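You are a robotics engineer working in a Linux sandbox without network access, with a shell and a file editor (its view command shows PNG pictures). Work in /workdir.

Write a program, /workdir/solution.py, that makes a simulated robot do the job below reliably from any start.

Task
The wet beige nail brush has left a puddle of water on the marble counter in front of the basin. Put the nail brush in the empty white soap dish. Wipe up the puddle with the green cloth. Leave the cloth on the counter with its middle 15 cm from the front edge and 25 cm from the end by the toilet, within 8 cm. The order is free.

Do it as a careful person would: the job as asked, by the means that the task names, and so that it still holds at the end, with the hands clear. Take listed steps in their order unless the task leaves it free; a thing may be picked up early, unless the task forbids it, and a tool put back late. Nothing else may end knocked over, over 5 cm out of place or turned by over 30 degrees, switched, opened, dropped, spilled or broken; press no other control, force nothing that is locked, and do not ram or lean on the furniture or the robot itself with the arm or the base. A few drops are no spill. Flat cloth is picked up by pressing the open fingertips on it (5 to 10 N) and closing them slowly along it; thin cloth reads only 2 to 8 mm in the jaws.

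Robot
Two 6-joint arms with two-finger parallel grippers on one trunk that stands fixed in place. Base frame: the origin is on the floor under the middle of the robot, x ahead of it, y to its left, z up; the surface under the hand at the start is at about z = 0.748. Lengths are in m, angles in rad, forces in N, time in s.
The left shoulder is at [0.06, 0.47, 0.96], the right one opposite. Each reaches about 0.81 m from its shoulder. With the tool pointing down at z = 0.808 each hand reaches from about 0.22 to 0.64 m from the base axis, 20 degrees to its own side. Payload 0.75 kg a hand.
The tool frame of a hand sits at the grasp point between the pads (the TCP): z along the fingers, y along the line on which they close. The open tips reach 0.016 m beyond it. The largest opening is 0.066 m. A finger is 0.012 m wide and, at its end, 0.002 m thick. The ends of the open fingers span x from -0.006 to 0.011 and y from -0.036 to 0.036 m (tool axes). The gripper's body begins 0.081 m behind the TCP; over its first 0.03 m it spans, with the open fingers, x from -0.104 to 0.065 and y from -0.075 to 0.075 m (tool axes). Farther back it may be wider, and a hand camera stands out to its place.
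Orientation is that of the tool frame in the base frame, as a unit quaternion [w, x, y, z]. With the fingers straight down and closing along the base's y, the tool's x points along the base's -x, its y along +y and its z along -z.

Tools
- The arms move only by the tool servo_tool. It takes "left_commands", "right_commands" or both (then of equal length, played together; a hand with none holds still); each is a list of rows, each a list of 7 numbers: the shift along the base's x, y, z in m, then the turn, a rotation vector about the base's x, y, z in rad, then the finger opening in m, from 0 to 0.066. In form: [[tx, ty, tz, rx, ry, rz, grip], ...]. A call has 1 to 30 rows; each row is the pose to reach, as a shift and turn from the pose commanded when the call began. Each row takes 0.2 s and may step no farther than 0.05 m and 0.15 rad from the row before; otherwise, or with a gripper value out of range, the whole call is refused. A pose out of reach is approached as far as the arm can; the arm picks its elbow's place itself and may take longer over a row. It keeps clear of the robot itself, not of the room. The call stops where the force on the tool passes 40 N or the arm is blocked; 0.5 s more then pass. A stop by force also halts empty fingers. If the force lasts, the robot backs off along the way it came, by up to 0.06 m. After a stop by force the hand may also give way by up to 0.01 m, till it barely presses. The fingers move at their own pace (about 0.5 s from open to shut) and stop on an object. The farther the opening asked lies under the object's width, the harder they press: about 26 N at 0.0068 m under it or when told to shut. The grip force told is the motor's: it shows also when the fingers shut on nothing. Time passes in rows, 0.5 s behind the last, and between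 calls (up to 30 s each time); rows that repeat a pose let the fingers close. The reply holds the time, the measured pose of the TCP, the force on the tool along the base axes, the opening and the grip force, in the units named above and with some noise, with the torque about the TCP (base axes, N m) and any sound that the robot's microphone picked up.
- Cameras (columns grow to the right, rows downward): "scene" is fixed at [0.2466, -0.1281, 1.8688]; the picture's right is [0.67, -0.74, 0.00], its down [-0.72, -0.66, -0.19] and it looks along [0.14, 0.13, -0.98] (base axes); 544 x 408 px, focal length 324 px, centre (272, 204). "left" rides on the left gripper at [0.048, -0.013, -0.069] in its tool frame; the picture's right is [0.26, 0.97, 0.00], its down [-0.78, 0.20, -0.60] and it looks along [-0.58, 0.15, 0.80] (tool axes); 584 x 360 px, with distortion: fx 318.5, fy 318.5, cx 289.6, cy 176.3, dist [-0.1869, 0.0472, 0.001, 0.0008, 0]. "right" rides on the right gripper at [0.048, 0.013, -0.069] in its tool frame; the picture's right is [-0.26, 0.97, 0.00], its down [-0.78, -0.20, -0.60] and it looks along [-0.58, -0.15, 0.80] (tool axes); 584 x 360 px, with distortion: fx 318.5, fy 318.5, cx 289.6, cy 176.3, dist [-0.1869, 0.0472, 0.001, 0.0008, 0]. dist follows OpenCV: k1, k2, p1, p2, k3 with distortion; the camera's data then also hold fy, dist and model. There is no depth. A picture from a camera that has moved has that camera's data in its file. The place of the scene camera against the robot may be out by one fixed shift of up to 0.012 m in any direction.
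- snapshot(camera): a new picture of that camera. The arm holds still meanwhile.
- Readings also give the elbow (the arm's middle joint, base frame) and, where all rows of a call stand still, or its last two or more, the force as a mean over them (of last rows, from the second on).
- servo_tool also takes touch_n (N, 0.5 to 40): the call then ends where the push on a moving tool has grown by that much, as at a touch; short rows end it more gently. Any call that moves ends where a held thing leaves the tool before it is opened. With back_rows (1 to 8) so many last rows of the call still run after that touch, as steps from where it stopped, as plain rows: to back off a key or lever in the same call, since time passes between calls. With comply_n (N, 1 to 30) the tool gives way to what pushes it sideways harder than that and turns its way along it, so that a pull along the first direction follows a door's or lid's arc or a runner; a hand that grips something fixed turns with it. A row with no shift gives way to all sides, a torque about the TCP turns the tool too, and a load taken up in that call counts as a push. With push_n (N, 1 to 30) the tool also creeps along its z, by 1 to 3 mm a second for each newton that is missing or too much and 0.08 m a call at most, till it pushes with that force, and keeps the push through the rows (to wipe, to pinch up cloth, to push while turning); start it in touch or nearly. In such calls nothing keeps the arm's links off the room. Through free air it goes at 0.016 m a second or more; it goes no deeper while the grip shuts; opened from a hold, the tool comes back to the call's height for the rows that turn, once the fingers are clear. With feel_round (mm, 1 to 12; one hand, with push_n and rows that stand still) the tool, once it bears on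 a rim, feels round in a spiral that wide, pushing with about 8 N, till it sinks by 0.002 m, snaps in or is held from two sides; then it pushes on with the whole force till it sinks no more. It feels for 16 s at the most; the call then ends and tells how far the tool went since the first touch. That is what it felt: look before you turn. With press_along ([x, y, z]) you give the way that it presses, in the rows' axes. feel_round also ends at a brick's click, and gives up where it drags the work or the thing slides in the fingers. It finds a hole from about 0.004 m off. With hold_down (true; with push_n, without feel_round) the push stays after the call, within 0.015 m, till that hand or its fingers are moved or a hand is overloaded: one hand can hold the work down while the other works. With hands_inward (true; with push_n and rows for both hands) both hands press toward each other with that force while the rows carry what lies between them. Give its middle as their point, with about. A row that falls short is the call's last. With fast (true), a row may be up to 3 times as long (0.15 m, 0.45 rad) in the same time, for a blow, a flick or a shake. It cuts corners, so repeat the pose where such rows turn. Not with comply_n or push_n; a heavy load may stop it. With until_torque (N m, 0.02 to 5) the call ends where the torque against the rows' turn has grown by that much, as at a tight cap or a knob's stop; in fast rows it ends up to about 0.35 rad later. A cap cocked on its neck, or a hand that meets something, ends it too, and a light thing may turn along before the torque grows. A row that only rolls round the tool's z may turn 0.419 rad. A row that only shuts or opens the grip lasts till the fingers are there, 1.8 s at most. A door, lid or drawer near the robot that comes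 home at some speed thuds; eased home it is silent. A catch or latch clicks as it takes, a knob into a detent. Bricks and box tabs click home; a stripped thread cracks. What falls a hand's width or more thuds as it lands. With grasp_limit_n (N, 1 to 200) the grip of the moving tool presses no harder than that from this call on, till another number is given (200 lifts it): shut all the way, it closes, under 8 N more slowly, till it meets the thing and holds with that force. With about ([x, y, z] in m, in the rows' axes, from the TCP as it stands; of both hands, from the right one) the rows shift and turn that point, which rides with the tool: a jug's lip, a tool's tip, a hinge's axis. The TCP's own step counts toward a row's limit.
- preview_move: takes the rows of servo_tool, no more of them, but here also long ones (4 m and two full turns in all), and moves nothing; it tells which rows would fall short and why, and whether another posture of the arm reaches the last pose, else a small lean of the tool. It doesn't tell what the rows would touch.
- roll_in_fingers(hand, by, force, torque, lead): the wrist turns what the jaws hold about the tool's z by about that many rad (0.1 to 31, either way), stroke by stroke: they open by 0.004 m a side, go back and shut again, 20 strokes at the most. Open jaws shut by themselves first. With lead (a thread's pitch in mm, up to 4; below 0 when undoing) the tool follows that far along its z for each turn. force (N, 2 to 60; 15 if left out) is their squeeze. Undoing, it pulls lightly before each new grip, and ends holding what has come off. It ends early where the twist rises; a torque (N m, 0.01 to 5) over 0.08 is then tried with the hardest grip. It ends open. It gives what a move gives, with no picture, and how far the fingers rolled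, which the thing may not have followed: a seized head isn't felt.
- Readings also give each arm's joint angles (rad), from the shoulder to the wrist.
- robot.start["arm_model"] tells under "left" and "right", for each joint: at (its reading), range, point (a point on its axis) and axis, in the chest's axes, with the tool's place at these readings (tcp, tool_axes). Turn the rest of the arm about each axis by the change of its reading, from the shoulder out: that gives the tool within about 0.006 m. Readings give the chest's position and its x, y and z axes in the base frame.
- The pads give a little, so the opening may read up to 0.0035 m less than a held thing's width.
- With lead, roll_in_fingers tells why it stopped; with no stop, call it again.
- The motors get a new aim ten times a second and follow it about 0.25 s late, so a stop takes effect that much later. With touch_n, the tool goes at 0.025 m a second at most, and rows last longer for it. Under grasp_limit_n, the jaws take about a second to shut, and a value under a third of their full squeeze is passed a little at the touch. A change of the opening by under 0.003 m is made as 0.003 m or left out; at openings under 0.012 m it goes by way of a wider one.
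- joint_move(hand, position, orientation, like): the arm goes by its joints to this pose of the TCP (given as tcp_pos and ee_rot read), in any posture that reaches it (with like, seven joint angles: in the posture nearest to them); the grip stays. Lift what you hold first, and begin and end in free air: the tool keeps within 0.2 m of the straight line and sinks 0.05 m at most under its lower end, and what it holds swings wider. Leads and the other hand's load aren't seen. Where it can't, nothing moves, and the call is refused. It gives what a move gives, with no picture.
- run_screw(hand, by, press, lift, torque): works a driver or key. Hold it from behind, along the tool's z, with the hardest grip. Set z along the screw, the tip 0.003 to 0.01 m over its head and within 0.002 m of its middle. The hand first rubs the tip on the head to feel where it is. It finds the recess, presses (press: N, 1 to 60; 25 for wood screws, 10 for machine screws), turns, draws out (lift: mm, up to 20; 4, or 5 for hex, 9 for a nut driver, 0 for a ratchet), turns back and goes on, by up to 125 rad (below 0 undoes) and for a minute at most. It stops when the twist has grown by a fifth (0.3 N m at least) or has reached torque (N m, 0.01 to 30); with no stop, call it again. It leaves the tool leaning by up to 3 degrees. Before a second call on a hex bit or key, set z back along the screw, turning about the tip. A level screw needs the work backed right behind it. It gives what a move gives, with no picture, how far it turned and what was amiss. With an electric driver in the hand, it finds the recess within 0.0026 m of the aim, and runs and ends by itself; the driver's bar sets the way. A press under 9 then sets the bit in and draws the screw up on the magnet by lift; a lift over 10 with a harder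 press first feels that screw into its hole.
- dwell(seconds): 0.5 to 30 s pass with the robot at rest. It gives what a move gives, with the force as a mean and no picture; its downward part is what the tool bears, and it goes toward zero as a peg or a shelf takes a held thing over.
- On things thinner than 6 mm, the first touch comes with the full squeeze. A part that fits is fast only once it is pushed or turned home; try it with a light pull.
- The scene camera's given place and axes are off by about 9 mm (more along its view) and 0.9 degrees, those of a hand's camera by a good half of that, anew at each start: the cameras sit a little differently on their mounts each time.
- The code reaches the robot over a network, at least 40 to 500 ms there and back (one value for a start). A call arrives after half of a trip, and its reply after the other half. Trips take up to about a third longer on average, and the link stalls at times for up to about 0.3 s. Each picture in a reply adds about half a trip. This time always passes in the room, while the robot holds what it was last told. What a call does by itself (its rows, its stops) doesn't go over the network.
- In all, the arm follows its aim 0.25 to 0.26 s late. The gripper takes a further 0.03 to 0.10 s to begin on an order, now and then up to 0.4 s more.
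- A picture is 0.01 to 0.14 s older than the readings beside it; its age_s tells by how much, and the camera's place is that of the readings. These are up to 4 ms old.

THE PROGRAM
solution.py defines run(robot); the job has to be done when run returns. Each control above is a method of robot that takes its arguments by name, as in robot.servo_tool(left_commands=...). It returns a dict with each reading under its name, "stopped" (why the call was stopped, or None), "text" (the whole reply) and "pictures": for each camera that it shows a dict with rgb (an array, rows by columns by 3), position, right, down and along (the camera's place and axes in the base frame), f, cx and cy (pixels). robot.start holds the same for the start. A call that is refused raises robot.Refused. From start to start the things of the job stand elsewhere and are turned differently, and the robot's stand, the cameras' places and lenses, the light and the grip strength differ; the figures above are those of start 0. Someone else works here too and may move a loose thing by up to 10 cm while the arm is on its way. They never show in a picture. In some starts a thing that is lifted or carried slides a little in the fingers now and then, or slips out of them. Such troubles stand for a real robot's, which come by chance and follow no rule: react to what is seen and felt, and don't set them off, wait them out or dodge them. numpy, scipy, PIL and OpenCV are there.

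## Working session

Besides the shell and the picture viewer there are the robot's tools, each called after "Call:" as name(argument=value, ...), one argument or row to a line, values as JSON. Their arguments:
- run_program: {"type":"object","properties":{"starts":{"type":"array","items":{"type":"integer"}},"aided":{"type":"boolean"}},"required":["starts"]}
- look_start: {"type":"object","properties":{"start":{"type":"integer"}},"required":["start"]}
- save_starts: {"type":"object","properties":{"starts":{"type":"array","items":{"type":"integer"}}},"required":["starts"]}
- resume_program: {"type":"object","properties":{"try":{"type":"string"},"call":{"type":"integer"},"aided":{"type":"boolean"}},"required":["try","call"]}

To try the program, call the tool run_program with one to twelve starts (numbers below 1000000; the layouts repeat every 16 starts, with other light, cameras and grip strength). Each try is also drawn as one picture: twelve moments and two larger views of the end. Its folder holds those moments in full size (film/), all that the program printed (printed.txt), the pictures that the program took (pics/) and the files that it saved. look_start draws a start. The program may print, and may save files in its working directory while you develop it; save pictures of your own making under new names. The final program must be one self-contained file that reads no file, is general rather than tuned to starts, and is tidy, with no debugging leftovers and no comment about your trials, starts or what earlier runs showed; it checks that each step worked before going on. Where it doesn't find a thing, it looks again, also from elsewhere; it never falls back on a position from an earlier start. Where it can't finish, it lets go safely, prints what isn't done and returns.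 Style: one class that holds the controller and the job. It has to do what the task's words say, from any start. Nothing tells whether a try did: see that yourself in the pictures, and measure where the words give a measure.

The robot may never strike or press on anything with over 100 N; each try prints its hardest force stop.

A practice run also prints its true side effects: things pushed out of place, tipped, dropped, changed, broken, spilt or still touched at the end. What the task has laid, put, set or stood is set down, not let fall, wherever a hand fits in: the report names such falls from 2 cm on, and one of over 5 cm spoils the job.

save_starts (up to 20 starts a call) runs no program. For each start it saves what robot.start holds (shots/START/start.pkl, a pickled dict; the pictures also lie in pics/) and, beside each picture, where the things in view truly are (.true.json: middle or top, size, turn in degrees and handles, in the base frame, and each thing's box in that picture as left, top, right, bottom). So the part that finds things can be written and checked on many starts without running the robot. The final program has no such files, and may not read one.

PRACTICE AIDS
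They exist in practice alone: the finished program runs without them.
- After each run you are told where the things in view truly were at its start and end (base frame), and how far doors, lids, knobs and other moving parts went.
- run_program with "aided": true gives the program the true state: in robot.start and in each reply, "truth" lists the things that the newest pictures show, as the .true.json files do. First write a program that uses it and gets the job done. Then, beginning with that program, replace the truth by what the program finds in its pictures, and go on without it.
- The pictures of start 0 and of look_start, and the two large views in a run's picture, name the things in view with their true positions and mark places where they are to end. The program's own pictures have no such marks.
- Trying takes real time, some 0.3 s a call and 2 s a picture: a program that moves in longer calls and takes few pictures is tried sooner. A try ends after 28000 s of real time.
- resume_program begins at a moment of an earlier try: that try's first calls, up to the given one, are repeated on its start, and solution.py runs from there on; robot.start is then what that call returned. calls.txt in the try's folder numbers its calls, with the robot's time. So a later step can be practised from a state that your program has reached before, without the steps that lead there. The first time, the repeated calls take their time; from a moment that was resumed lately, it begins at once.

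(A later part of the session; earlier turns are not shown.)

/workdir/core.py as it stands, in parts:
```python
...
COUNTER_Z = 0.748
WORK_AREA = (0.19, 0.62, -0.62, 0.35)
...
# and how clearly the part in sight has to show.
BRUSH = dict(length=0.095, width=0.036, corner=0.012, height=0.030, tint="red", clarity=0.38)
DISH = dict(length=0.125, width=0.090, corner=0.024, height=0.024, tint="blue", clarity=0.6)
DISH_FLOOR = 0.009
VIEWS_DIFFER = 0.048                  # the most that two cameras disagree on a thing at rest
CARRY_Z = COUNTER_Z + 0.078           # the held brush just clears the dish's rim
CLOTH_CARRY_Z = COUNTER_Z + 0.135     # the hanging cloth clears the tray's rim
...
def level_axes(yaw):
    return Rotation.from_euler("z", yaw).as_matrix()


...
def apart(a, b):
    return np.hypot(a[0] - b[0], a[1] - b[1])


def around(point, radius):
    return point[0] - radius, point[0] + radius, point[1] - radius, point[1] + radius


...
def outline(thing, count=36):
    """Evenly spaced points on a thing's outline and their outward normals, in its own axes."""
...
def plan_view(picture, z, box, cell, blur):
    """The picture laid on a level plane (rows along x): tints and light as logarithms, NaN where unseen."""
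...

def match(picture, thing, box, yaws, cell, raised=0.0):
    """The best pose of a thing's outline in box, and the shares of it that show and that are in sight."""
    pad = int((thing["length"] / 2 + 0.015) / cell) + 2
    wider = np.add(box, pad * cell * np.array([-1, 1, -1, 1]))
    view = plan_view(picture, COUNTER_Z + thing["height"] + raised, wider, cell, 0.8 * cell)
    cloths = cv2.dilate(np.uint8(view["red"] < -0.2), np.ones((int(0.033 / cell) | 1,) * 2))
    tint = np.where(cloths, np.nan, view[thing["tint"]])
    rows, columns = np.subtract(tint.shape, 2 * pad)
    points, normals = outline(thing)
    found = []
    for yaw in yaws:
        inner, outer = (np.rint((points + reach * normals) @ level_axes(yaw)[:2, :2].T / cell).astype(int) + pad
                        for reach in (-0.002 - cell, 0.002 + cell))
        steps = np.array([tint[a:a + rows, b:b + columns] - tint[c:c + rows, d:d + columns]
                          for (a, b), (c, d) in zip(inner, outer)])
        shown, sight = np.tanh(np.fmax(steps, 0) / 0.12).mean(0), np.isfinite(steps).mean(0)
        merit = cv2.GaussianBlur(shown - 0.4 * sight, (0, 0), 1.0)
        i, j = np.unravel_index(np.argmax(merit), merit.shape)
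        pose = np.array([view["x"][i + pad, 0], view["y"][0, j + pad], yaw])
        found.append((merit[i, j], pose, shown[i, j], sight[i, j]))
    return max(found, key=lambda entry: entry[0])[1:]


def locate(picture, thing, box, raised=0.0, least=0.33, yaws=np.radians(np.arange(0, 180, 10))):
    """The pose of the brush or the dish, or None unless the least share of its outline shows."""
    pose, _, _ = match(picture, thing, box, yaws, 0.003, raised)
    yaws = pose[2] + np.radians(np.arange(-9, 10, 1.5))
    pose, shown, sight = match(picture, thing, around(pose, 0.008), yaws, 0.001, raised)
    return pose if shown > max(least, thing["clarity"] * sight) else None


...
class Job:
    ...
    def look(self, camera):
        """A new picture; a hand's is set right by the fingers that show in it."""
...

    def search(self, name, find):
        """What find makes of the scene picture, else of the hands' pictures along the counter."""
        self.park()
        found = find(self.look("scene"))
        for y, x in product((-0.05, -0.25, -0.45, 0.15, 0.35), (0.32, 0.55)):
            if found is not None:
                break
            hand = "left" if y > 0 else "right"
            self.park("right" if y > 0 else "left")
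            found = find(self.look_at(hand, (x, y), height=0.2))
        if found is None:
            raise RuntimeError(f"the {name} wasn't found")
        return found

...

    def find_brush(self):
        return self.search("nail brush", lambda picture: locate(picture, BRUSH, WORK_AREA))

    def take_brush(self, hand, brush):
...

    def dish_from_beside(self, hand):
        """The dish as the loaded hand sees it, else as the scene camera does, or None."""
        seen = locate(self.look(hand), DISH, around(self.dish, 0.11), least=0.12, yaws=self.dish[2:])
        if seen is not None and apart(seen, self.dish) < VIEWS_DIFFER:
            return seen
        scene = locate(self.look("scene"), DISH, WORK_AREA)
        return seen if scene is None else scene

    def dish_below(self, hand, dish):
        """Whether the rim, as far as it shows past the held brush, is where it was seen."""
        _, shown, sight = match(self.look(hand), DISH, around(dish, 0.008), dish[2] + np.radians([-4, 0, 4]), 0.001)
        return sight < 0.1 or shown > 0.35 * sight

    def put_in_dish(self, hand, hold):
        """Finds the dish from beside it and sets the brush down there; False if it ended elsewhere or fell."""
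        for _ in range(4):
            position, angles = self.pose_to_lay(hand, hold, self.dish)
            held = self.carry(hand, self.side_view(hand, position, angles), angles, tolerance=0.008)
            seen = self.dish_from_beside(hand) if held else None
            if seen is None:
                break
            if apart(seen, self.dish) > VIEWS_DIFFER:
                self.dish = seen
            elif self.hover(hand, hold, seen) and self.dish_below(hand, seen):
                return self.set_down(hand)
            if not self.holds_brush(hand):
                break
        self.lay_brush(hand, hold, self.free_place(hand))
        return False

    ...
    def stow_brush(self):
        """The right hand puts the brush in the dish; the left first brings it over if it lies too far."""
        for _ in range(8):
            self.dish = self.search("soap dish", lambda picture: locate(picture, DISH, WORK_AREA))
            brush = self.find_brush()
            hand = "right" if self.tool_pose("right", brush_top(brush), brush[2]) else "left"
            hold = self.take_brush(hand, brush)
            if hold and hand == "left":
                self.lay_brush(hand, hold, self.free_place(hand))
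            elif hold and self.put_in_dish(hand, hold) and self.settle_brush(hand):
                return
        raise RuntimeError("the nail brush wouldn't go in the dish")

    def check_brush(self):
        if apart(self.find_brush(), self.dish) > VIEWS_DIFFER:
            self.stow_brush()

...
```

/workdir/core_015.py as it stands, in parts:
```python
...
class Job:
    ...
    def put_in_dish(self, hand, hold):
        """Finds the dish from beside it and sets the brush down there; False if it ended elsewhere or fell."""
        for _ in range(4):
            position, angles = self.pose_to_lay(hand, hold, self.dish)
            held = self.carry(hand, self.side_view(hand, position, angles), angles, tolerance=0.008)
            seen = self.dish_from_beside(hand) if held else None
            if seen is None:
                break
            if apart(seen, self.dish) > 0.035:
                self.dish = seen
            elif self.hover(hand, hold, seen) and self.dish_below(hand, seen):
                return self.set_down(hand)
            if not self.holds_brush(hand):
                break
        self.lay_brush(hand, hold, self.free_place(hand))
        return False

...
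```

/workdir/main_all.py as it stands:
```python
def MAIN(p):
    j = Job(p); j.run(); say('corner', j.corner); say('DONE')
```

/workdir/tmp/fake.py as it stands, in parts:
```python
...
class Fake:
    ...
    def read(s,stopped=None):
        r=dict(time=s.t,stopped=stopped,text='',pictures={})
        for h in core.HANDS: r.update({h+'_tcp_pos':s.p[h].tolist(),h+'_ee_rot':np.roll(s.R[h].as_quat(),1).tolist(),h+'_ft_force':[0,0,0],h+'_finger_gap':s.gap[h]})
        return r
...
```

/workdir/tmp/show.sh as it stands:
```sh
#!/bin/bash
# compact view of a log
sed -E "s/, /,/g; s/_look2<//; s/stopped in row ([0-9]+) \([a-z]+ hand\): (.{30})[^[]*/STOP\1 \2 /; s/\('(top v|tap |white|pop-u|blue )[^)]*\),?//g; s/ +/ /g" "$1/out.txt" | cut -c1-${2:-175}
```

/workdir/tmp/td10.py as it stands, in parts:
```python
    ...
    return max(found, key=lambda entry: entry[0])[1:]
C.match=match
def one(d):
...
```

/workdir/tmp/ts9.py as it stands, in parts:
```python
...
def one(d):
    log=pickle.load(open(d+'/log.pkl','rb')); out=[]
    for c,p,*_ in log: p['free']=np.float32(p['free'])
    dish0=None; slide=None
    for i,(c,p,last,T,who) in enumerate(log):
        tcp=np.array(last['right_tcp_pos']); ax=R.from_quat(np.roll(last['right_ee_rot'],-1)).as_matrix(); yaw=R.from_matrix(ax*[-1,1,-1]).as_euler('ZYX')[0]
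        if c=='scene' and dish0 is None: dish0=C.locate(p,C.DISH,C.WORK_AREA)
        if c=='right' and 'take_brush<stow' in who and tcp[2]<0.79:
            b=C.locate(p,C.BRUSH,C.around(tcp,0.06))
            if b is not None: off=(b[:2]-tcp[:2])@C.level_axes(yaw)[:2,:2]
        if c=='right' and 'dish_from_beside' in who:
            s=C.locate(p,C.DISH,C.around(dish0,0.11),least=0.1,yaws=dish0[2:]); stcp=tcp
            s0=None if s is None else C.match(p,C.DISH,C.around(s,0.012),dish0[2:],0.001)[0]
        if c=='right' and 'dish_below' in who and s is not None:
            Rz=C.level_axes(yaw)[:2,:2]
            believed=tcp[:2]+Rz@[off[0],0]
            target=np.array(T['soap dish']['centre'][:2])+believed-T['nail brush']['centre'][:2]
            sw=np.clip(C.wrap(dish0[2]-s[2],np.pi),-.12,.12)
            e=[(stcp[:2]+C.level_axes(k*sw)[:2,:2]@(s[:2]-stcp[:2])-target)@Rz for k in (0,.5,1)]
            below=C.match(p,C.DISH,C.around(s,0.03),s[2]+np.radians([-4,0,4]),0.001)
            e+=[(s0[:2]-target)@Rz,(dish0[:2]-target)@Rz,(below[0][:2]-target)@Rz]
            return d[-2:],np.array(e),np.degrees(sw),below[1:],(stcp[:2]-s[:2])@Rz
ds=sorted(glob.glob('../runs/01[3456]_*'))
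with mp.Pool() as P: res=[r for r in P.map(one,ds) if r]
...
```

```bash
cd /workdir && python - <<'E'
s=open('core.py').read()
def rep(a,b):
    global s
    assert s.count(a)==1,a
    s=s.replace(a,b)
old=s[s.index('def match('):s.index('def locate(picture')]
new='''def match(picture, thing, box, yaws, cell, raised=0.0):
    """The best pose of a thing's outline in box, and the shares of it that show and that are in sight.

    The surroundings of coloured cloths count as unseen, and what is nearly black is no part of a thing.
    """
    pad = int((thing["length"] / 2 + 0.015) / cell) + 2
    wider = np.add(box, pad * cell * np.array([-1, 1, -1, 1]))
    view = plan_view(picture, COUNTER_Z + thing["height"] + raised, wider, cell, 0.8 * cell)
    cloths = cv2.dilate(np.uint8(view["red"] < -0.2), np.ones((int(0.033 / cell) | 1,) * 2))
    outside = np.where(cloths, np.nan, view[thing["tint"]])
    inside = outside - 9 * (view["light"] < np.log(np.median(picture["rgb"]) + 4) - 1.25)
    blur = max(0.002 + cell, 2.2 * (picture["position"][2] - COUNTER_Z) / picture["f"])
    rows, columns = np.subtract(outside.shape, 2 * pad)
    points, normals = outline(thing)
    found = []
    for yaw in yaws:
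        inner, outer = (np.rint((points + reach * normals) @ level_axes(yaw)[:2, :2].T / cell).astype(int) + pad
                        for reach in (-blur, blur))
        steps = np.array([inside[a:a + rows, b:b + columns] - outside[c:c + rows, d:d + columns]
                          for (a, b), (c, d) in zip(inner, outer)])
        shown, sight = np.tanh(np.fmax(steps, 0) / 0.12).mean(0), np.isfinite(steps).mean(0)
        merit = cv2.GaussianBlur(shown - 0.4 * sight, (0, 0), 1.0)
        i, j = np.unravel_index(np.argmax(merit), merit.shape)
        pose = np.array([view["x"][i + pad, 0], view["y"][0, j + pad], yaw])
        found.append((merit[i, j], pose, shown[i, j], sight[i, j]))
    return max(found, key=lambda entry: entry[0])[1:]


'''
s=s.replace(old,new)
rep('clarity=0.38','clarity=0.45')
rep('''    def search(self, name, find):
''','''    def search(self, name, find, use_scene=True):
''')
rep('''        found = find(self.look("scene"))
''','''        found = find(self.look("scene")) if use_scene else None
''')
rep('''    def find_brush(self):
        return self.search("nail brush", lambda picture: locate(picture, BRUSH, WORK_AREA))
''','''    def find(self, thing, use_scene=True):
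        return self.search(thing["name"], lambda picture: locate(picture, thing, WORK_AREA), use_scene)
''')
rep('''        for _ in range(8):
            self.dish = self.search("soap dish", lambda picture: locate(picture, DISH, WORK_AREA))
            brush = self.find_brush()
''','''        for attempt in range(8):
            self.dish = self.find(DISH, use_scene=attempt != 5)
            brush = self.find(BRUSH, use_scene=attempt != 3)
''')
rep("apart(self.find_brush(), self.dish)","apart(self.find(BRUSH), self.dish)")
rep('BRUSH = dict(length','BRUSH = dict(name="nail brush", length')
rep('DISH = dict(length','DISH = dict(name="soap dish", length')
open('core.py','w').write(s)
E
cd tmp; OMP_NUM_THREADS=1 python tb9.py | cut -c1-200 | (head -7; tail -9); sed -i "s/^KS=.*/KS=('now',)/; s/^C.match=match//" td10.py;  OMP_NUM_THREADS=1 python td10.py; python ts9.py | tail -2; cd ..; cat core.py devtail.py main_all.py > tmp/soltest.py; cd tmp; python scen.py 'dishfar:*' 'dishnear:*' 'brush:*' 'slipdish:0,3,5,11,13' 'hide:0,5'
```

```text
old scene 57 true min 0.14 med 0.29 false max 0.27 med 0.00 margin -0.01 ratio min 0.41 falsepos 19 missed 0
  hand 164 missed 3 falsepos 2.0
  below ratio median [0.94 0.07 0.08 0.04 0.06] pass share [np.float64(0.97), np.float64(0.0), np.float64(0.04), np.float64(0.0), np.float64(0.0)]
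new scene 57 true min 0.02 med 0.33 false max 0.07 med 0.00 margin 0.02 ratio min 0.61 falsepos 1 missed 1
  hand 164 missed 7 falsepos 3.0
  below ratio median [0.94 0.08 0.11 0.05 0.08] pass share [np.float64(1.0), np.float64(0.0), np.float64(0.04), np.float64(0.0), np.float64(0.0)]
new-old mm pct [0.  0.  1.2 2.2]
scene k now 56 true merit min 0.31 med 0.53 | false max 0.12 med 0.01 | margin min 0.29 | ratio min 0.78 | yaw sd 2.0 | false shown max 0.48 [91.    0.    0.62  0.34]
settle k now 54 flat err mean [-0.1 -0. ] sd [2.2 1.1] max [5. 3.] ratio min 0.71 med 0.94 yaw sd 1.6 tilted [ 3. -4.  4.  4.  0.  5.  4.  6.  3.  5. -3.] L11 [ 3.  1.  5. -4. -0. -2.  3.  5. -2.]
mean [[3.5, -1.2], [4.2, -1.3], [4.8, -1.3], [3.3, -1.5], [4.9, 3.2], [-2.3, -1.8]]
sd [[6.1, 3.7], [6.9, 3.6], [9.3, 3.8], [5.8, 3.8], [9.8, 10.2], [9.6, 1.7]]
dishfar0 ok 81 ; dishfar1 ok 81 ; dishfar2 ok 81 ; dishfar3 ok 82 ; 
!! dishfar4 {'inside': 0.016, 'water': 0, 'cloth': 0.0, 'held': [], 'calls': 109, 'left': 0} 
; dishfar5 ok 81 ; dishfar6 ok 81 ; dishfar7 ok 81 ; dishfar8 ok 81 ; dishfar9 ok 81 ; dishfar10 ok 81 ; dishfar11 ok 81 ; dishfar12 ok 81 ; dishfar13 ok 81 ; dishfar14 ok 81 ; dishfar15 ok 81 ; dishnear0 ok 95 ; dishnear1 ok 102 ; dishnear2 ok 102 ; dishnear3 ok 112 ; dishnear4 ok 103 ; dishnear5 ok 102 ; dishnear6 ok 95 ; dishnear7 ok 102 ; dishnear8 ok 102 ; dishnear9 ok 95 ; dishnear10 ok 95 ; dishnear11 ok 95 ; dishnear12 ok 102 ; dishnear13 ok 81 ; dishnear14 ok 95 ; dishnear15 ok 102 ; brush0 ok 82 ; brush1 ok 82 ; brush2 ok 84 ; brush3 ok 82 ; brush4 ok 84 ; brush5 ok 82 ; brush6 ok 82 ; brush7 ok 87 ; brush8 ok 82 ; brush9 ok 82 ; brush10 ok 82 ; brush11 ok 104 ; brush12 ok 82 ; brush13 ok 84 ; brush14 ok 82 ; brush15 ok 82 ; slipdish0 ok 93 ; slipdish3 ok 94 ; slipdish5 ok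 93 ; slipdish11 ok 93 ; slipdish13 ok 91 ; hide0 ok 105 ; hide5 ok 91 
```

```bash
cd /workdir/tmp && cut -c1-150 /tmp/sc/dishfar4/out.txt | sed -n 10,75p | grep -v -E "let_go|rise<|park\]"; echo; cut -c1-150 /tmp/sc/dishnear3/out.txt | sed -n 18,70p | grep -E "snap|dish|brush \["|cut -c1-140;  OMP_NUM_THREADS=1 python tb9.py | tail -10; ./show.sh ../runs/017_start88 150 | sed -E "s/,\('green[^)]*\)//" | sed -n 7,50p | grep -v -E "let_go|rise<|park\]"
```

```text
  7   9.8 r n5  d[-0.018, 0.047, -0.081] -> [0.34, -0.067, 0.8172] [111, 0, 0] F[0.0, 0.0, 0.0] gap 0.0660    [move<travel<take_brush] 0s
  8 snap right #3 [take_brush<stow_brush<run] []
      brush [0.34, -0.066] -68 shown 0.78 sight 0.83
  9  11.3 r n5  d[0.0, 0.0, -0.039] -> [0.34, -0.067, 0.778] [111, 0, 0] F[0.0, 0.0, 0.0] gap 0.0660    [move<take_brush<stow_brush] 0s
 10 snap right #4 [take_brush<stow_brush<run] []
      brush [0.34, -0.067] -68 shown 0.81 sight 0.86
 11  12.0 r n1  d[0.0, 0.0, 0.0] -> [0.34, -0.067, 0.778] [111, 0, 0] F[0.0, 0.0, 0.0] gap 0.0350    [set_grip<lift_brush<take_brush] 0s
 13 snap right #5 [side_view<put_in_dish<stow_brush] []
 14  15.8 r n11 d[-0.029, -0.257, -0.007] -> [0.311, -0.324, 0.819] [114, 0, 0] F[0.0, 0.0, 0.0] gap 0.0350    [move<carry<put_in_dish] 0s
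 15 snap right #6 [dish_from_beside<put_in_dish<stow_brush] []
      dish [0.428, -0.252] -65 shown 0.16 sight 0.22
 16  17.5 r n6  d[0.117, 0.072, 0.015] -> [0.428, -0.252, 0.8337] [114, 0, 0] F[0.0, 0.0, 0.0] gap 0.0350    [move<carry<hover] 0s
 17  18.6 r n3  d[-0.003, -0.002, -0.024] -> [0.4246, -0.254, 0.81] [114, 0, 0] F[0.0, 0.0, 0.0] gap 0.0350    [move<hover<put_in_dish] 0s
 18 snap right #7 [dish_below<put_in_dish<stow_brush] []
      dish [0.422, -0.244] -61 shown 0.11 sight 0.22
 19  21.1 r n10 d[0.0, 0.0, 0.0] -> [0.4246, -0.254, 0.802] [114, 0, 0] F[0.0, 0.0, 0.0] gap 0.0350    [press_down<set_down<put_in_dish] 0s
 20  23.6 r n10 d[0.0, 0.0, 0.0] -> [0.4246, -0.254, 0.802] [114, 0, 0] F[0.0, 0.0, 0.0] gap 0.0350    [press_down<set_down<put_in_dish] 0s
 25  27.7 r n2  d[-0.013, -0.055, 0.037] -> [0.4115, -0.309, 0.8945] [114, 0, 0] F[0.0, 0.0, 0.0] gap 0.0660    [move<travel<look_at] 0s
 26 snap right #8 [look_at<settle_brush<stow_brush] []
      brush [0.427, -0.249] -65 shown 0.81 sight 1.00
      dish [0.461, -0.293] -37 shown 0.60 sight 0.61
      dish [0.427, -0.249] -65 shown 0.81 sight 1.00
      dish [0.425, -0.244] -65 shown 0.94 sight 1.00
      dish [0.425, -0.245] -65 shown 0.93 sight 1.00
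      dish [0.423, -0.24] -65 shown 0.77 sight 1.00
      lies_in -> 0.0
 27  28.4 r n1  d[0.036, 0.015, -0.007] -> [0.4477, -0.2945, 0.888] [114, 0, 0] F[0.0, 0.0, 0.0] gap 0.0660    [move<travel<take_brush] 0s
 28 snap right #9 [take_brush<settle_brush<stow_brush] []
      brush [0.423, -0.248] -65 shown 0.70 sight 1.00
 29  29.9 r n5  d[-0.025, 0.046, -0.067] -> [0.423, -0.248, 0.821] [114, 0, 0] F[0.0, 0.0, 0.0] gap 0.0660    [move<travel<take_brush] 0s
 30 snap right #10 [take_brush<settle_brush<stow_brush] []
      brush [0.413, -0.232] -69 shown 0.50 sight 1.00
 31  30.6 r n1  d[-0.01, 0.016, -0.003] -> [0.413, -0.232, 0.818] [110, 0, 0] F[0.0, 0.0, 0.0] gap 0.0660    [move<travel<take_brush] 0s
 32 snap right #11 [take_brush<settle_brush<stow_brush] []
      brush [0.425, -0.232] -64 shown 0.48 sight 0.81
 33  31.3 r n1  d[0.012, 0.0, 0.0] -> [0.425, -0.232, 0.818] [115, 0, 0] F[0.0, 0.0, 0.0] gap 0.0660    [move<travel<take_brush] 0s
 34 snap right #12 [take_brush<settle_brush<stow_brush] []
      brush [0.421, -0.233] -64 shown 0.47 sight 0.81
 35  33.0 r n6  d[0.0, 0.0, -0.04] -> [0.425, -0.232, 0.778] [115, 0, 0] F[0.0, 0.0, 0.0] gap 0.0660    [move<take_brush<settle_brush] 0s
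 36 snap right #13 [take_brush<settle_brush<stow_brush] []
      brush [0.38, -0.201] 27 shown 0.32 sight 0.64
 38  35.2 r n2  d[0.018, -0.046, 0.03] -> [0.4425, -0.2781, 0.888] [115, 0, 0] F[0.0, 0.0, 0.0] gap 0.0660    [move<travel<take_brush] 0s
 39 snap right #14 [take_brush<settle_brush<stow_brush] []
      brush [0.424, -0.251] -64 shown 0.70 sight 1.00
 40  36.5 r n4  d[-0.019, 0.027, -0.07] -> [0.424, -0.251, 0.818] [115, 0, 0] F[0.0, 0.0, 0.0] gap 0.0660    [move<travel<take_brush] 0s
 41 snap right #15 [take_brush<settle_brush<stow_brush] []
      brush [0.421, -0.226] -61 shown 0.50 sight 1.00
 42  37.4 r n2  d[-0.003, 0.025, 0.0] -> [0.421, -0.226, 0.818] [118, 0, 0] F[0.0, 0.0, 0.0] gap 0.0660    [move<travel<take_brush] 0s
 43 snap right #16 [take_brush<settle_brush<stow_brush] []
      brush [0.421, -0.234] -64 shown 0.43 sight 0.72
 44  39.1 r n6  d[0.0, 0.0, -0.04] -> [0.421, -0.226, 0.778] [118, 0, 0] F[0.0, 0.0, 0.0] gap 0.0660    [move<take_brush<settle_brush] 0s
 45 snap right #17 [take_brush<settle_brush<stow_brush] []
      brush [0.419, -0.219] -65 shown 0.45 sight 0.92
 46  39.8 r n1  d[0.0, 0.0, 0.0] -> [0.421, -0.226, 0.778] [118, 0, 0] F[0.0, 0.0, 0.0] gap 0.0350    [set_grip<lift_brush<take_brush] 0s
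 48  42.2 r n4  d[0.038, -0.041, 0.0] -> [0.4587, -0.2673, 0.8263] [142, 0, 0] F[0.0, 0.0, 0.0] gap 0.0350    [move<carry<hover] 0s
 49  43.1 r n2  d[-0.004, -0.002, -0.016] -> [0.4551, -0.2691, 0.81] [142, 0, 0] F[0.0, 0.0, 0.0] gap 0.0350    [move<hover<lay_brush] 0s
 50  45.6 r n10 d[0.0, 0.0, 0.0] -> [0.4551, -0.2691, 0.77] [142, 0, 0] F[0.0, 0.0, 0.0] gap 0.0350    [press_down<set_down<lay_brush] 0s
 51  48.1 r n10 d[0.0, 0.0, 0.0] -> [0.4551, -0.2691, 0.763] [142, 0, 0] F[0.0, 0.0, 0.0] gap 0.0350    [press_down<set_down<lay_brush] 0s
 52  50.6 r n10 d[0.0, 0.0, 0.0] -> [0.4551, -0.2691, 0.763] [142, 0, 0] F[0.0, 0.0, 0.0] gap 0.0350    [press_down<set_down<lay_brush] 0s

 13 snap right #5 [side_view<put_in_dish<stow_brush] []
 14  18.4 r n15 d[-0.07, -0.3, -0.014] -> [0.294, -0.259, 0.8122] [84, 0, 0] F[0.0, 0.0, 0.0] gap 0.0350    [move<carry<put_in_dish] 0s
 15  19.1 r n1  d[0.0, 0.0, 0.014] -> [0.294, -0.259, 0.826] [83, 0, 0] F[0.0, 0.0, 0.0] gap 0.0350    [move<carry<put_in_dish] 0s
 16 snap right #6 [dish_from_beside<put_in_dish<stow_brush] []
      dish [0.393, -0.24] 85 shown 0.47 sight 0.47
 18  21.7 r n3  d[-0.003, -0.002, -0.02] -> [0.3897, -0.2423, 0.81] [85, 0, 0] F[0.0, 0.0, 0.0] gap 0.0350    [move<hover<put_in_dish] 0s
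 19 snap right #7 [dish_below<put_in_dish<stow_brush] []
      dish [0.385, -0.234] 81 shown 0.00 sight 0.08
 20  24.2 r n10 d[0.0, 0.0, 0.0] -> [0.3897, -0.2423, 0.778] [85, 0, 0] F[0.0, 0.0, 0.0] gap 0.0350    [press_down<set_down<put_in_dish] 0s
 21  26.7 r n10 d[0.0, 0.0, 0.0] -> [0.3897, -0.2423, 0.778] [85, 0, 0] F[0.0, 0.0, 0.0] gap 0.0350    [press_down<set_down<put_in_dish] 0s
 27 snap right #8 [look_at<settle_brush<stow_brush] []
      brush [0.389, -0.247] 86 shown 0.92 sight 1.00
      dish [0.441, -0.209] 89 shown 0.51 sight 0.64
      dish [0.389, -0.247] 86 shown 0.92 sight 1.00
      dish [0.389, -0.242] 86 shown 0.74 sight 1.00
      dish [0.388, -0.256] 86 shown 0.70 sight 1.00
      dish [0.388, -0.26] 86 shown 0.65 sight 0.92
 29 snap right #9 [take_brush<settle_brush<stow_brush] []
      brush [0.39, -0.242] 85 shown 0.95 sight 1.00
 31 snap right #10 [take_brush<settle_brush<stow_brush] []
      brush [0.39, -0.242] 84 shown 0.79 sight 0.83
 33 snap right #11 [take_brush<settle_brush<stow_brush] []
      brush [0.39, -0.242] 86 shown 0.82 sight 0.86
 45 snap right #12 [look_at<settle_brush<stow_brush] []
      brush [0.439, -0.207] 88 shown 0.98 sight 1.00
      dish [0.447, -0.208] -78 shown 0.88 sight 0.89
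      dish [0.439, -0.207] 88 shown 0.98 sight 1.00
      dish [0.439, -0.207] 88 shown 0.88 sight 1.00
      dish [0.439, -0.201] 88 shown 0.78 sight 1.00
      dish [0.439, -0.197] 88 shown 0.74 sight 1.00
[[61.    2.    0.24 -0.17  2.22  1.  ]
 [69.    3.     nan   nan   nan  0.  ]
 [77.    2.    0.24 -0.17  2.22  1.  ]
 [77.    4.    0.24 -0.22  2.22  1.  ]
 [81.    3.     nan   nan   nan  0.  ]
 [91.   32.     nan   nan   nan  0.  ]
 [91.   35.     nan   nan   nan  0.  ]
 [91.   36.     nan   nan   nan  0.  ]
 [91.   37.     nan   nan   nan  0.  ]
 [97.    3.     nan   nan   nan  0.  ]]
 5 10.5 r n15 d[0.148,0.552,-0.103] -> [0.4465,-0.0941,0.8888] [92,8,0] F[-16.0,-15.0,-2.0] gap 0.0660 [move<travel<take_brush] 3s
 6 snap right #2 [take_brush<stow_brush] [('nail ',[0.444,-0.028,0.765],93.0,0),('soap ',[0.43,-0.23,0.76],64.0
 brush [0.444,-0.053] -86 shown 0.76 sight 1.00
 7 12.6 r n5 d[-0.002,0.041,-0.071] -> [0.4437,-0.0517,0.8174] [93,0,0] F[-18.0,-21.0,1.0] gap 0.0660 [move<travel<take_brush] 2s
 8 snap right #3 [take_brush<stow_brush] [('nail ',[0.407,0.048,0.765],92.0,0),('soap ',[0.43,-0.23,0.76],64.0,
 brush [0.415,0.01] -90 shown 0.58 sight 0.83
 11 16.6 r n2 d[-0.029,-0.01,0.019] -> [0.4163,-0.0576,0.8835] [89,11,0] F[15.0,18.0,-2.0] gap 0.0660 [move<travel<take_brush] 1s
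 12 snap right #4 [take_brush<stow_brush] [('nail ',[0.407,0.048,0.765],92.0,0),('soap ',[0.43,-0.23,0.76],64.0
 brush [0.406,0.016] -86 shown 0.77 sight 1.00
 13 19.1 r n6 d[-0.01,0.074,-0.068] -> [0.4068,0.0131,0.832] [92,12,-1] F[-16.0,-22.0,1.0] gap 0.0660 [move<travel<take_brush] 2s
 14 20.0 r n1 d[-0.001,0.003,-0.014] -> [0.4065,0.0167,0.8184] [92,11,0] F[-16.0,-22.0,1.0] gap 0.0660 [move<travel<take_brush] 1s
 15 snap right #5 [take_brush<stow_brush] [('nail ',[0.407,0.048,0.765],92.0,0),('soap ',[0.43,-0.23,0.76],64.0
 brush [0.408,0.023] -85 shown 0.61 sight 0.86
 16 22.7 r n6 d[0.0,0.0,-0.04] -> [0.4083,0.0182,0.7824] [92,11,0] F[4.0,5.0,4.0] gap 0.0660 [move<take_brush<stow_brush] 2s
 17 23.6 r n1 d[-0.002,-0.002,-0.004] -> [0.4061,0.0157,0.775] [92,11,0] F[5.0,6.0,3.0] gap 0.0660 [move<take_brush<stow_brush] 1s
 18 25.1 r n1 d[0.0,0.001,0.003] -> [0.4034,0.0156,0.7751] [92,11,0] F[-8.0,-10.0,-0.0] gap 0.0660 STOP1 the force on the tool changed [move<take_brus
 19 snap right #6 [take_brush<stow_brush] [('nail ',[0.407,0.048,0.765],92.0,0),('soap ',[0.43,-0.23,0.76],64.0
 brush [0.407,0.014] -82 shown 0.43 sight 0.86
 20 26.8 r n1 d[0.0,0.0,0.0] -> [0.4039,0.0175,0.7804] [92,11,0] F[-17.0,-21.0,2.0] gap 0.0356 inhand [33.0,-1.0,-11.0] tilt 1 [set_grip<lift_brush<ta
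 23 snap right #7 [side_view<put_in_dish<stow_brush] [('nail ',[0.405,0.052,0.819],89.0,1),('soap ',[0.43,-0.23
 24 31.7 r n7 d[-0.082,-0.154,-0.014] -> [0.3253,-0.1292,0.8328] [63,11,-1] F[9.0,13.0,-6.0] gap 0.0354 inhand [30.0,1.0,-14.0] tilt 1 [move<carry<put
 25 32.6 r n1 d[-0.002,-0.005,-0.007] -> [0.3238,-0.1346,0.829] [63,11,0] F[10.0,11.0,-3.0] gap 0.0354 inhand [31.0,1.0,-14.0] tilt 1 [move<carry<put_
 26 snap right #8 [dish_from_beside<put_in_dish<stow_brush] [('nail ',[0.337,-0.108,0.815],58.0,1),('soap ',[0.
 dish [0.427,-0.236] 64 shown 0.32 sight 0.36
 27 34.9 r n6 d[0.105,-0.098,-0.007] -> [0.427,-0.2312,0.8309] [64,12,0] F[-14.0,-7.0,1.0] gap 0.0350 inhand [28.0,-3.0,-16.0] tilt 3 [move<carry<hove
 28 36.1 r n2 d[-0.002,-0.004,-0.018] -> [0.4286,-0.2339,0.8158] [64,11,0] F[-1.0,1.0,5.0] gap 0.0350 inhand [28.0,-3.0,-16.0] tilt 3 [move<hover<put_
 29 37.0 r n1 d[-0.003,-0.001,-0.003] -> [0.428,-0.2358,0.8127] [64,11,0] F[3.0,1.0,5.0] gap 0.0350 inhand [28.0,-3.0,-16.0] tilt 3 [move<hover<put_in
 30 snap right #9 [dish_below<put_in_dish<stow_brush] [('nail ',[0.442,-0.212,0.796],61.0,3),('soap ',[0.43,-0.
 dish [0.429,-0.234] 64 shown 0.18 sight 0.19
 31 40.1 r n10 d[0.0,0.0,0.0] -> [0.4291,-0.2359,0.7965] [64,11,0] F[1.0,-1.0,10.0] gap 0.0348 inhand [29.0,-3.0,-11.0] tilt 6 [press_down<set_down<pu
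 32 42.8 r n10 d[0.0,0.0,0.0] -> [0.4294,-0.2356,0.7905] [64,11,0] F[5.0,0.0,13.0] gap 0.0348 inhand [29.0,-2.0,-8.0] tilt 12 [press_down<set_down<put
 33 45.5 r n10 d[0.0,0.0,0.0] -> [0.4294,-0.2355,0.7905] [64,11,0] F[4.0,-0.0,12.0] gap 0.0348 inhand [28.0,-2.0,-8.0] tilt 12 [press_down<set_down<pu
 39 52.5 r n2 d[-0.029,-0.028,0.031] -> [0.4018,-0.2619,0.8905] [63,0,0] F[0.0,-2.0,-9.0] gap 0.0660 [move<travel<look_at] 1s
 40 snap right #10 [look_at<settle_brush<stow_brush] [('nail ',[0.444,-0.211,0.782],62.0,12),('soap ',[0.43,-0.
 brush [0.441,-0.229] 61 shown 0.78 sight 1.00
```

```bash
cd /workdir/tmp && for f in ../runs/01[34567]_*/out.txt; do grep -A1 'snap right.*dish_below' $f | grep -E '^ +dish' | sed -E 's/.*shown ([0-9.]+) sight ([0-9.]+)/\1 \2/'; done | awk '{printf "%.2f/%.2f ", ($2>0?$1/$2:0), $2}' | tr ' ' '\n' | sort -n | head -12 | tr '\n' ' '; echo;  for f in ../runs/01[34567]_*/out.txt; do grep -A1 'snap right.*dish_from_beside' $f | grep -E '^ +dish' | sed -E 's/.*shown ([0-9.]+) sight ([0-9.]+)/\1 \2/'; done | awk '{printf "%.2f/%.2f ", ($2>0?$1/$2:0), $2}' | tr ' ' '\n' | sort -n | head -8 | tr '\n' ' '; echo; ./show.sh ../runs/017_start95 150 | sed -E "s/,\('green[^)]*\)//" | sed -n 16,48p | grep -v -E "let_go|rise<|park\]"
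```

```text
0.12/0.08 0.79/0.19 0.84/0.19 0.86/0.14 0.88/0.17 0.88/0.17 0.88/0.17 0.89/0.19 0.89/0.28 0.91/0.22 0.92/0.25 0.92/0.25 
0.70/0.50 0.77/0.39 0.79/0.47 0.82/0.44 0.83/0.06 0.84/0.31 0.86/0.28 0.86/0.50 
 brush [0.332,-0.098] 18 shown 0.66 sight 0.78
 12 18.4 r n1 d[0.0,0.0,0.0] -> [0.3289,-0.0952,0.7766] [18,0,0] F[-1.0,-0.0,6.0] gap 0.0350 inhand [2.0,5.0,-12.0] tilt 1 [set_grip<lift_brush<take_b
 15 snap right #5 [side_view<put_in_dish<stow_brush] [('nail ',[0.329,-0.09,0.815],12.0,1),('soap ',[0.369,-0.2
 16 22.4 r n3 d[-0.049,-0.029,-0.007] -> [0.2833,-0.1204,0.8266] [21,0,0] F[9.0,14.0,-4.0] gap 0.0350 inhand [2.0,5.0,-11.0] tilt 2 [move<carry<put_in
 17 snap right #6 [dish_from_beside<put_in_dish<stow_brush] [('nail ',[0.283,-0.115,0.816],15.0,2),('soap ',[0.
 dish [0.384,-0.232] 20 shown 0.24 sight 0.28
 18 snap scene #7 [dish_from_beside<put_in_dish<stow_brush] [('nail ',[0.282,-0.116,0.816],15.0,2),('soap ',[0.
 dish [0.342,-0.203] 21 shown 0.96 sight 1.00
 19 24.9 r n5 d[0.057,-0.083,0.0] -> [0.3394,-0.2005,0.8289] [21,0,0] F[10.0,10.0,-8.0] gap 0.0350 inhand [3.0,4.0,-11.0] tilt 2 [move<carry<hover] 2s
 20 26.2 r n3 d[-0.002,-0.006,-0.02] -> [0.3396,-0.2053,0.8212] [21,1,0] F[3.0,3.0,4.0] gap 0.0350 inhand [3.0,4.0,-11.0] tilt 3 [move<hover<put_in_di
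 21 27.3 r n2 d[-0.002,-0.001,-0.013] -> [0.3366,-0.2084,0.8089] [21,0,0] F[-4.0,-4.0,3.0] gap 0.0350 inhand [3.0,4.0,-11.0] tilt 2 [move<hover<put_in
 22 snap right #8 [dish_below<put_in_dish<stow_brush] [('nail ',[0.338,-0.204,0.797],15.0,1),('soap ',[0.369,-0
 dish [0.35,-0.198] 25 shown 0.01 sight 0.08
 23 30.3 r n10 d[0.0,0.0,0.0] -> [0.3378,-0.2073,0.8002] [21,0,0] F[-3.0,-5.0,8.0] gap 0.0350 inhand [3.0,4.0,-11.0] tilt 0 [press_down<set_down<put_i
 24 32.9 r n10 d[0.0,0.0,0.0] -> [0.3379,-0.2072,0.8002] [21,0,0] F[1.0,-1.0,13.0] gap 0.0350 inhand [3.0,4.0,-11.0] tilt 0 [press_down<set_down<put_i
 30 39.3 r n2 d[-0.041,-0.015,0.031] -> [0.3034,-0.2173,0.8935] [21,0,0] F[10.0,9.0,-3.0] gap 0.0660 [move<travel<look_at] 1s
 31 snap right #9 [look_at<settle_brush<stow_brush] [('nail ',[0.345,-0.21,0.785],11.0,25),('soap ',[0.369,-0.2
 brush [0.349,-0.217] 17 shown 0.84 sight 1.00
 dish [0.369,-0.23] 27 shown 0.80 sight 0.83
 dish [0.349,-0.217] 17 shown 0.84 sight 1.00
 dish [0.351,-0.217] 17 shown 0.70 sight 1.00
 dish [0.343,-0.219] 17 shown 0.65 sight 1.00
 dish [0.339,-0.22] 17 shown 0.61 sight 1.00
 lies_in -> 0.0
 32 40.6 r n1 d[-0.002,-0.014,0.009] -> [0.2995,-0.2302,0.9024] [17,0,0] F[9.0,10.0,-4.0] gap 0.0660 [move<travel<take_brush] 1s
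 33 snap right #10 [take_brush<settle_brush<stow_brush] [('nail ',[0.345,-0.21,0.785],11.0,25),('soap ',[0.369,
```

```bash
cd /workdir && python - <<'E'
s=open('core.py').read()
def rep(a,b):
    global s
    assert s.count(a)==1,a
    s=s.replace(a,b)
old=s[s.index("    def dish_from_beside(self, hand):"):s.index("    def dish_below(self, hand, dish):")]
new='''    def dish_from_beside(self, hand):
        """The dish as the loaded hand sees it, else as the scene camera does, or None."""
        yaws = self.dish[2] + np.radians(np.arange(-30, 31, 10))
        seen = locate(self.look(hand), DISH, around(self.dish, 0.11), least=0.12, yaws=yaws)
        return locate(self.look("scene"), DISH, WORK_AREA) if seen is None else seen

'''
s=s.replace(old,new)
rep("        return sight < 0.1 or shown > 0.35 * sight\n","        return shown > max(0.04, DISH[\"clarity\"] * sight)\n")
rep("            if apart(seen, self.dish) > VIEWS_DIFFER:\n","            if apart(seen, self.dish) > 0.035:\n")
rep("VIEWS_DIFFER = 0.048                  # the most that two cameras disagree on a thing at rest\n","")
rep("apart(self.find(BRUSH), self.dish) > VIEWS_DIFFER","apart(self.find(BRUSH), self.find(DISH)) > 0.035")
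open('core.py','w').write(s)
E
cd tmp; sed -i 's/least=0.1,yaws=dish0\[2:\])/least=0.12,yaws=dish0[2]+np.radians(np.arange(-30,31,10)))/; s/01\[3456\]/01[34567]/' ts9.py; python ts9.py | cut -c1-14,64-100 | tail -34 | tr '\n' ';'; python ts9.py | tail -2; cd ..; cat core.py devtail.py main_all.py > tmp/soltest.py; cd tmp; python scen.py 'dishfar:*' 'dishnear:*' 'slipdish:0,3,5,11,13' 'hide:0,5'
```

```text
63 ( 11  -7) (swing -3 below 0.22/0.22 [0.   0.13];64 (  6   2) (swing -7 below 0.13/0.14 [-0.01  0.08;65 (  4  -5) (swing 4 below 0.21/0.22 [-0.04  0.1 ];66 (  7  -3) (swing -4 below 0.21/0.22 [0.03 0.13];67 (  3   0) (swing 4 below 0.27/0.28 [0.03 0.11];68 (  2   3) (swing 1 below 0.29/0.31 [-0.01  0.1 ];69 (  1  -3) (swing 4 below 0.24/0.25 [-0.02  0.09];70 (  7  -7) (swing -2 below 0.19/0.19 [-0.02  0.12;71 ( -6   2) (swing 1 below 0.27/0.28 [-0.02  0.1 ];72 ( -6  -1) (swing 4 below 0.21/0.22 [-0.  -0.1];73 ( -1  -1) (swing 6 below 0.23/0.25 [-0.04  0.11];74 (  3   2) (swing -2 below 0.20/0.22 [-0.03  0.09;75 ( 20  -7) (swing 6 below 0.16/0.17 [0.02 0.12];76 (  1  -4) (swing 0 below 0.21/0.22 [-0.03 -0.06];77 ( -4   3) (swing 6 below 0.13/0.14 [0.07 0.09];78 ( -3   5) (swing 0 below 0.26/0.28 [-0.02  0.12];79 (  6  -3) (swing -1 below 0.13/0.14 [-0.01  0.07;80 (  9   1) (swing 0 below 0.26/0.28 [-0.04  0.1 ];81 (  3  -4) (swing 7 below 0.13/0.14 [0.03 0.09];82 (  7   2) (swing -1 below 0.26/0.28 [0.   0.08];01 (  5  -5) (swing 0 below 0.23/0.25 [0.02 0.13];07 ( 12  -6) (swing -3 below 0.13/0.14 [-0.    0.05;09 ( -5   0) (swing 4 below 0.23/0.25 [0.04 0.09];83 (  3   5) (swing 6 below 0.19/0.19 [0.03 0.11];85 (  1  -3) (swing 0 below 0.27/0.28 [-0.02  0.08];88 ( 22  -2) (swing -6 below 0.18/0.19 [0.05 0.14];91 ( 27  -5) (swing 1 below 0.15/0.17 [0.02 0.13];92 (  4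  -3) (swing 2 below 0.32/0.33 [0.03 0.09];93 ( -7   1) (swing 2 below 0.22/0.22 [0.03 0.08];94 ( -2   1) (swing 1 below 0.16/0.17 [-0.03  0.08];95 ( 13  -8) (swing 2 below 0.19/0.19 [-0.05  0.14];97 (  3  -7) (swing 6 below 0.15/0.17 [-0.04  0.1 ];mean [[4.6, -1 4.7], [-1.6, -2.0]];sd [[7.8, 3.8]], [11.1, 1.9]];mean [[4.6, -1.8], [5.4, -1.8], [6.2, -1.7], [4.1, -2.0], [1.9, 4.7], [-1.6, -2.0]]
sd [[7.8, 3.8], [7.8, 3.6], [9.2, 3.7], [7.3, 3.8], [14.2, 12.1], [11.1, 1.9]]
dishfar0 ok 81 ; dishfar1 ok 81 ; dishfar2 ok 81 ; dishfar3 ok 82 ; dishfar4 ok 81 ; dishfar5 ok 81 ; dishfar6 ok 81 ; dishfar7 ok 81 ; dishfar8 ok 82 ; dishfar9 ok 81 ; dishfar10 ok 82 ; dishfar11 ok 81 ; dishfar12 ok 82 ; dishfar13 ok 81 ; dishfar14 ok 81 ; dishfar15 ok 81 ; dishnear0 ok 88 ; dishnear1 ok 88 ; dishnear2 ok 89 ; dishnear3 ok 89 ; dishnear4 ok 88 ; dishnear5 ok 88 ; dishnear6 ok 88 ; dishnear7 ok 88 ; dishnear8 ok 89 ; dishnear9 ok 88 ; dishnear10 ok 89 ; dishnear11 ok 88 ; dishnear12 ok 89 ; dishnear13 ok 81 ; dishnear14 ok 88 ; dishnear15 ok 88 ; slipdish0 ok 94 ; slipdish3 ok 155 ; slipdish5 ok 94 ; slipdish11 ok 94 ; slipdish13 ok 92 ; hide0 ok 114 ; hide5 ok 95 
```

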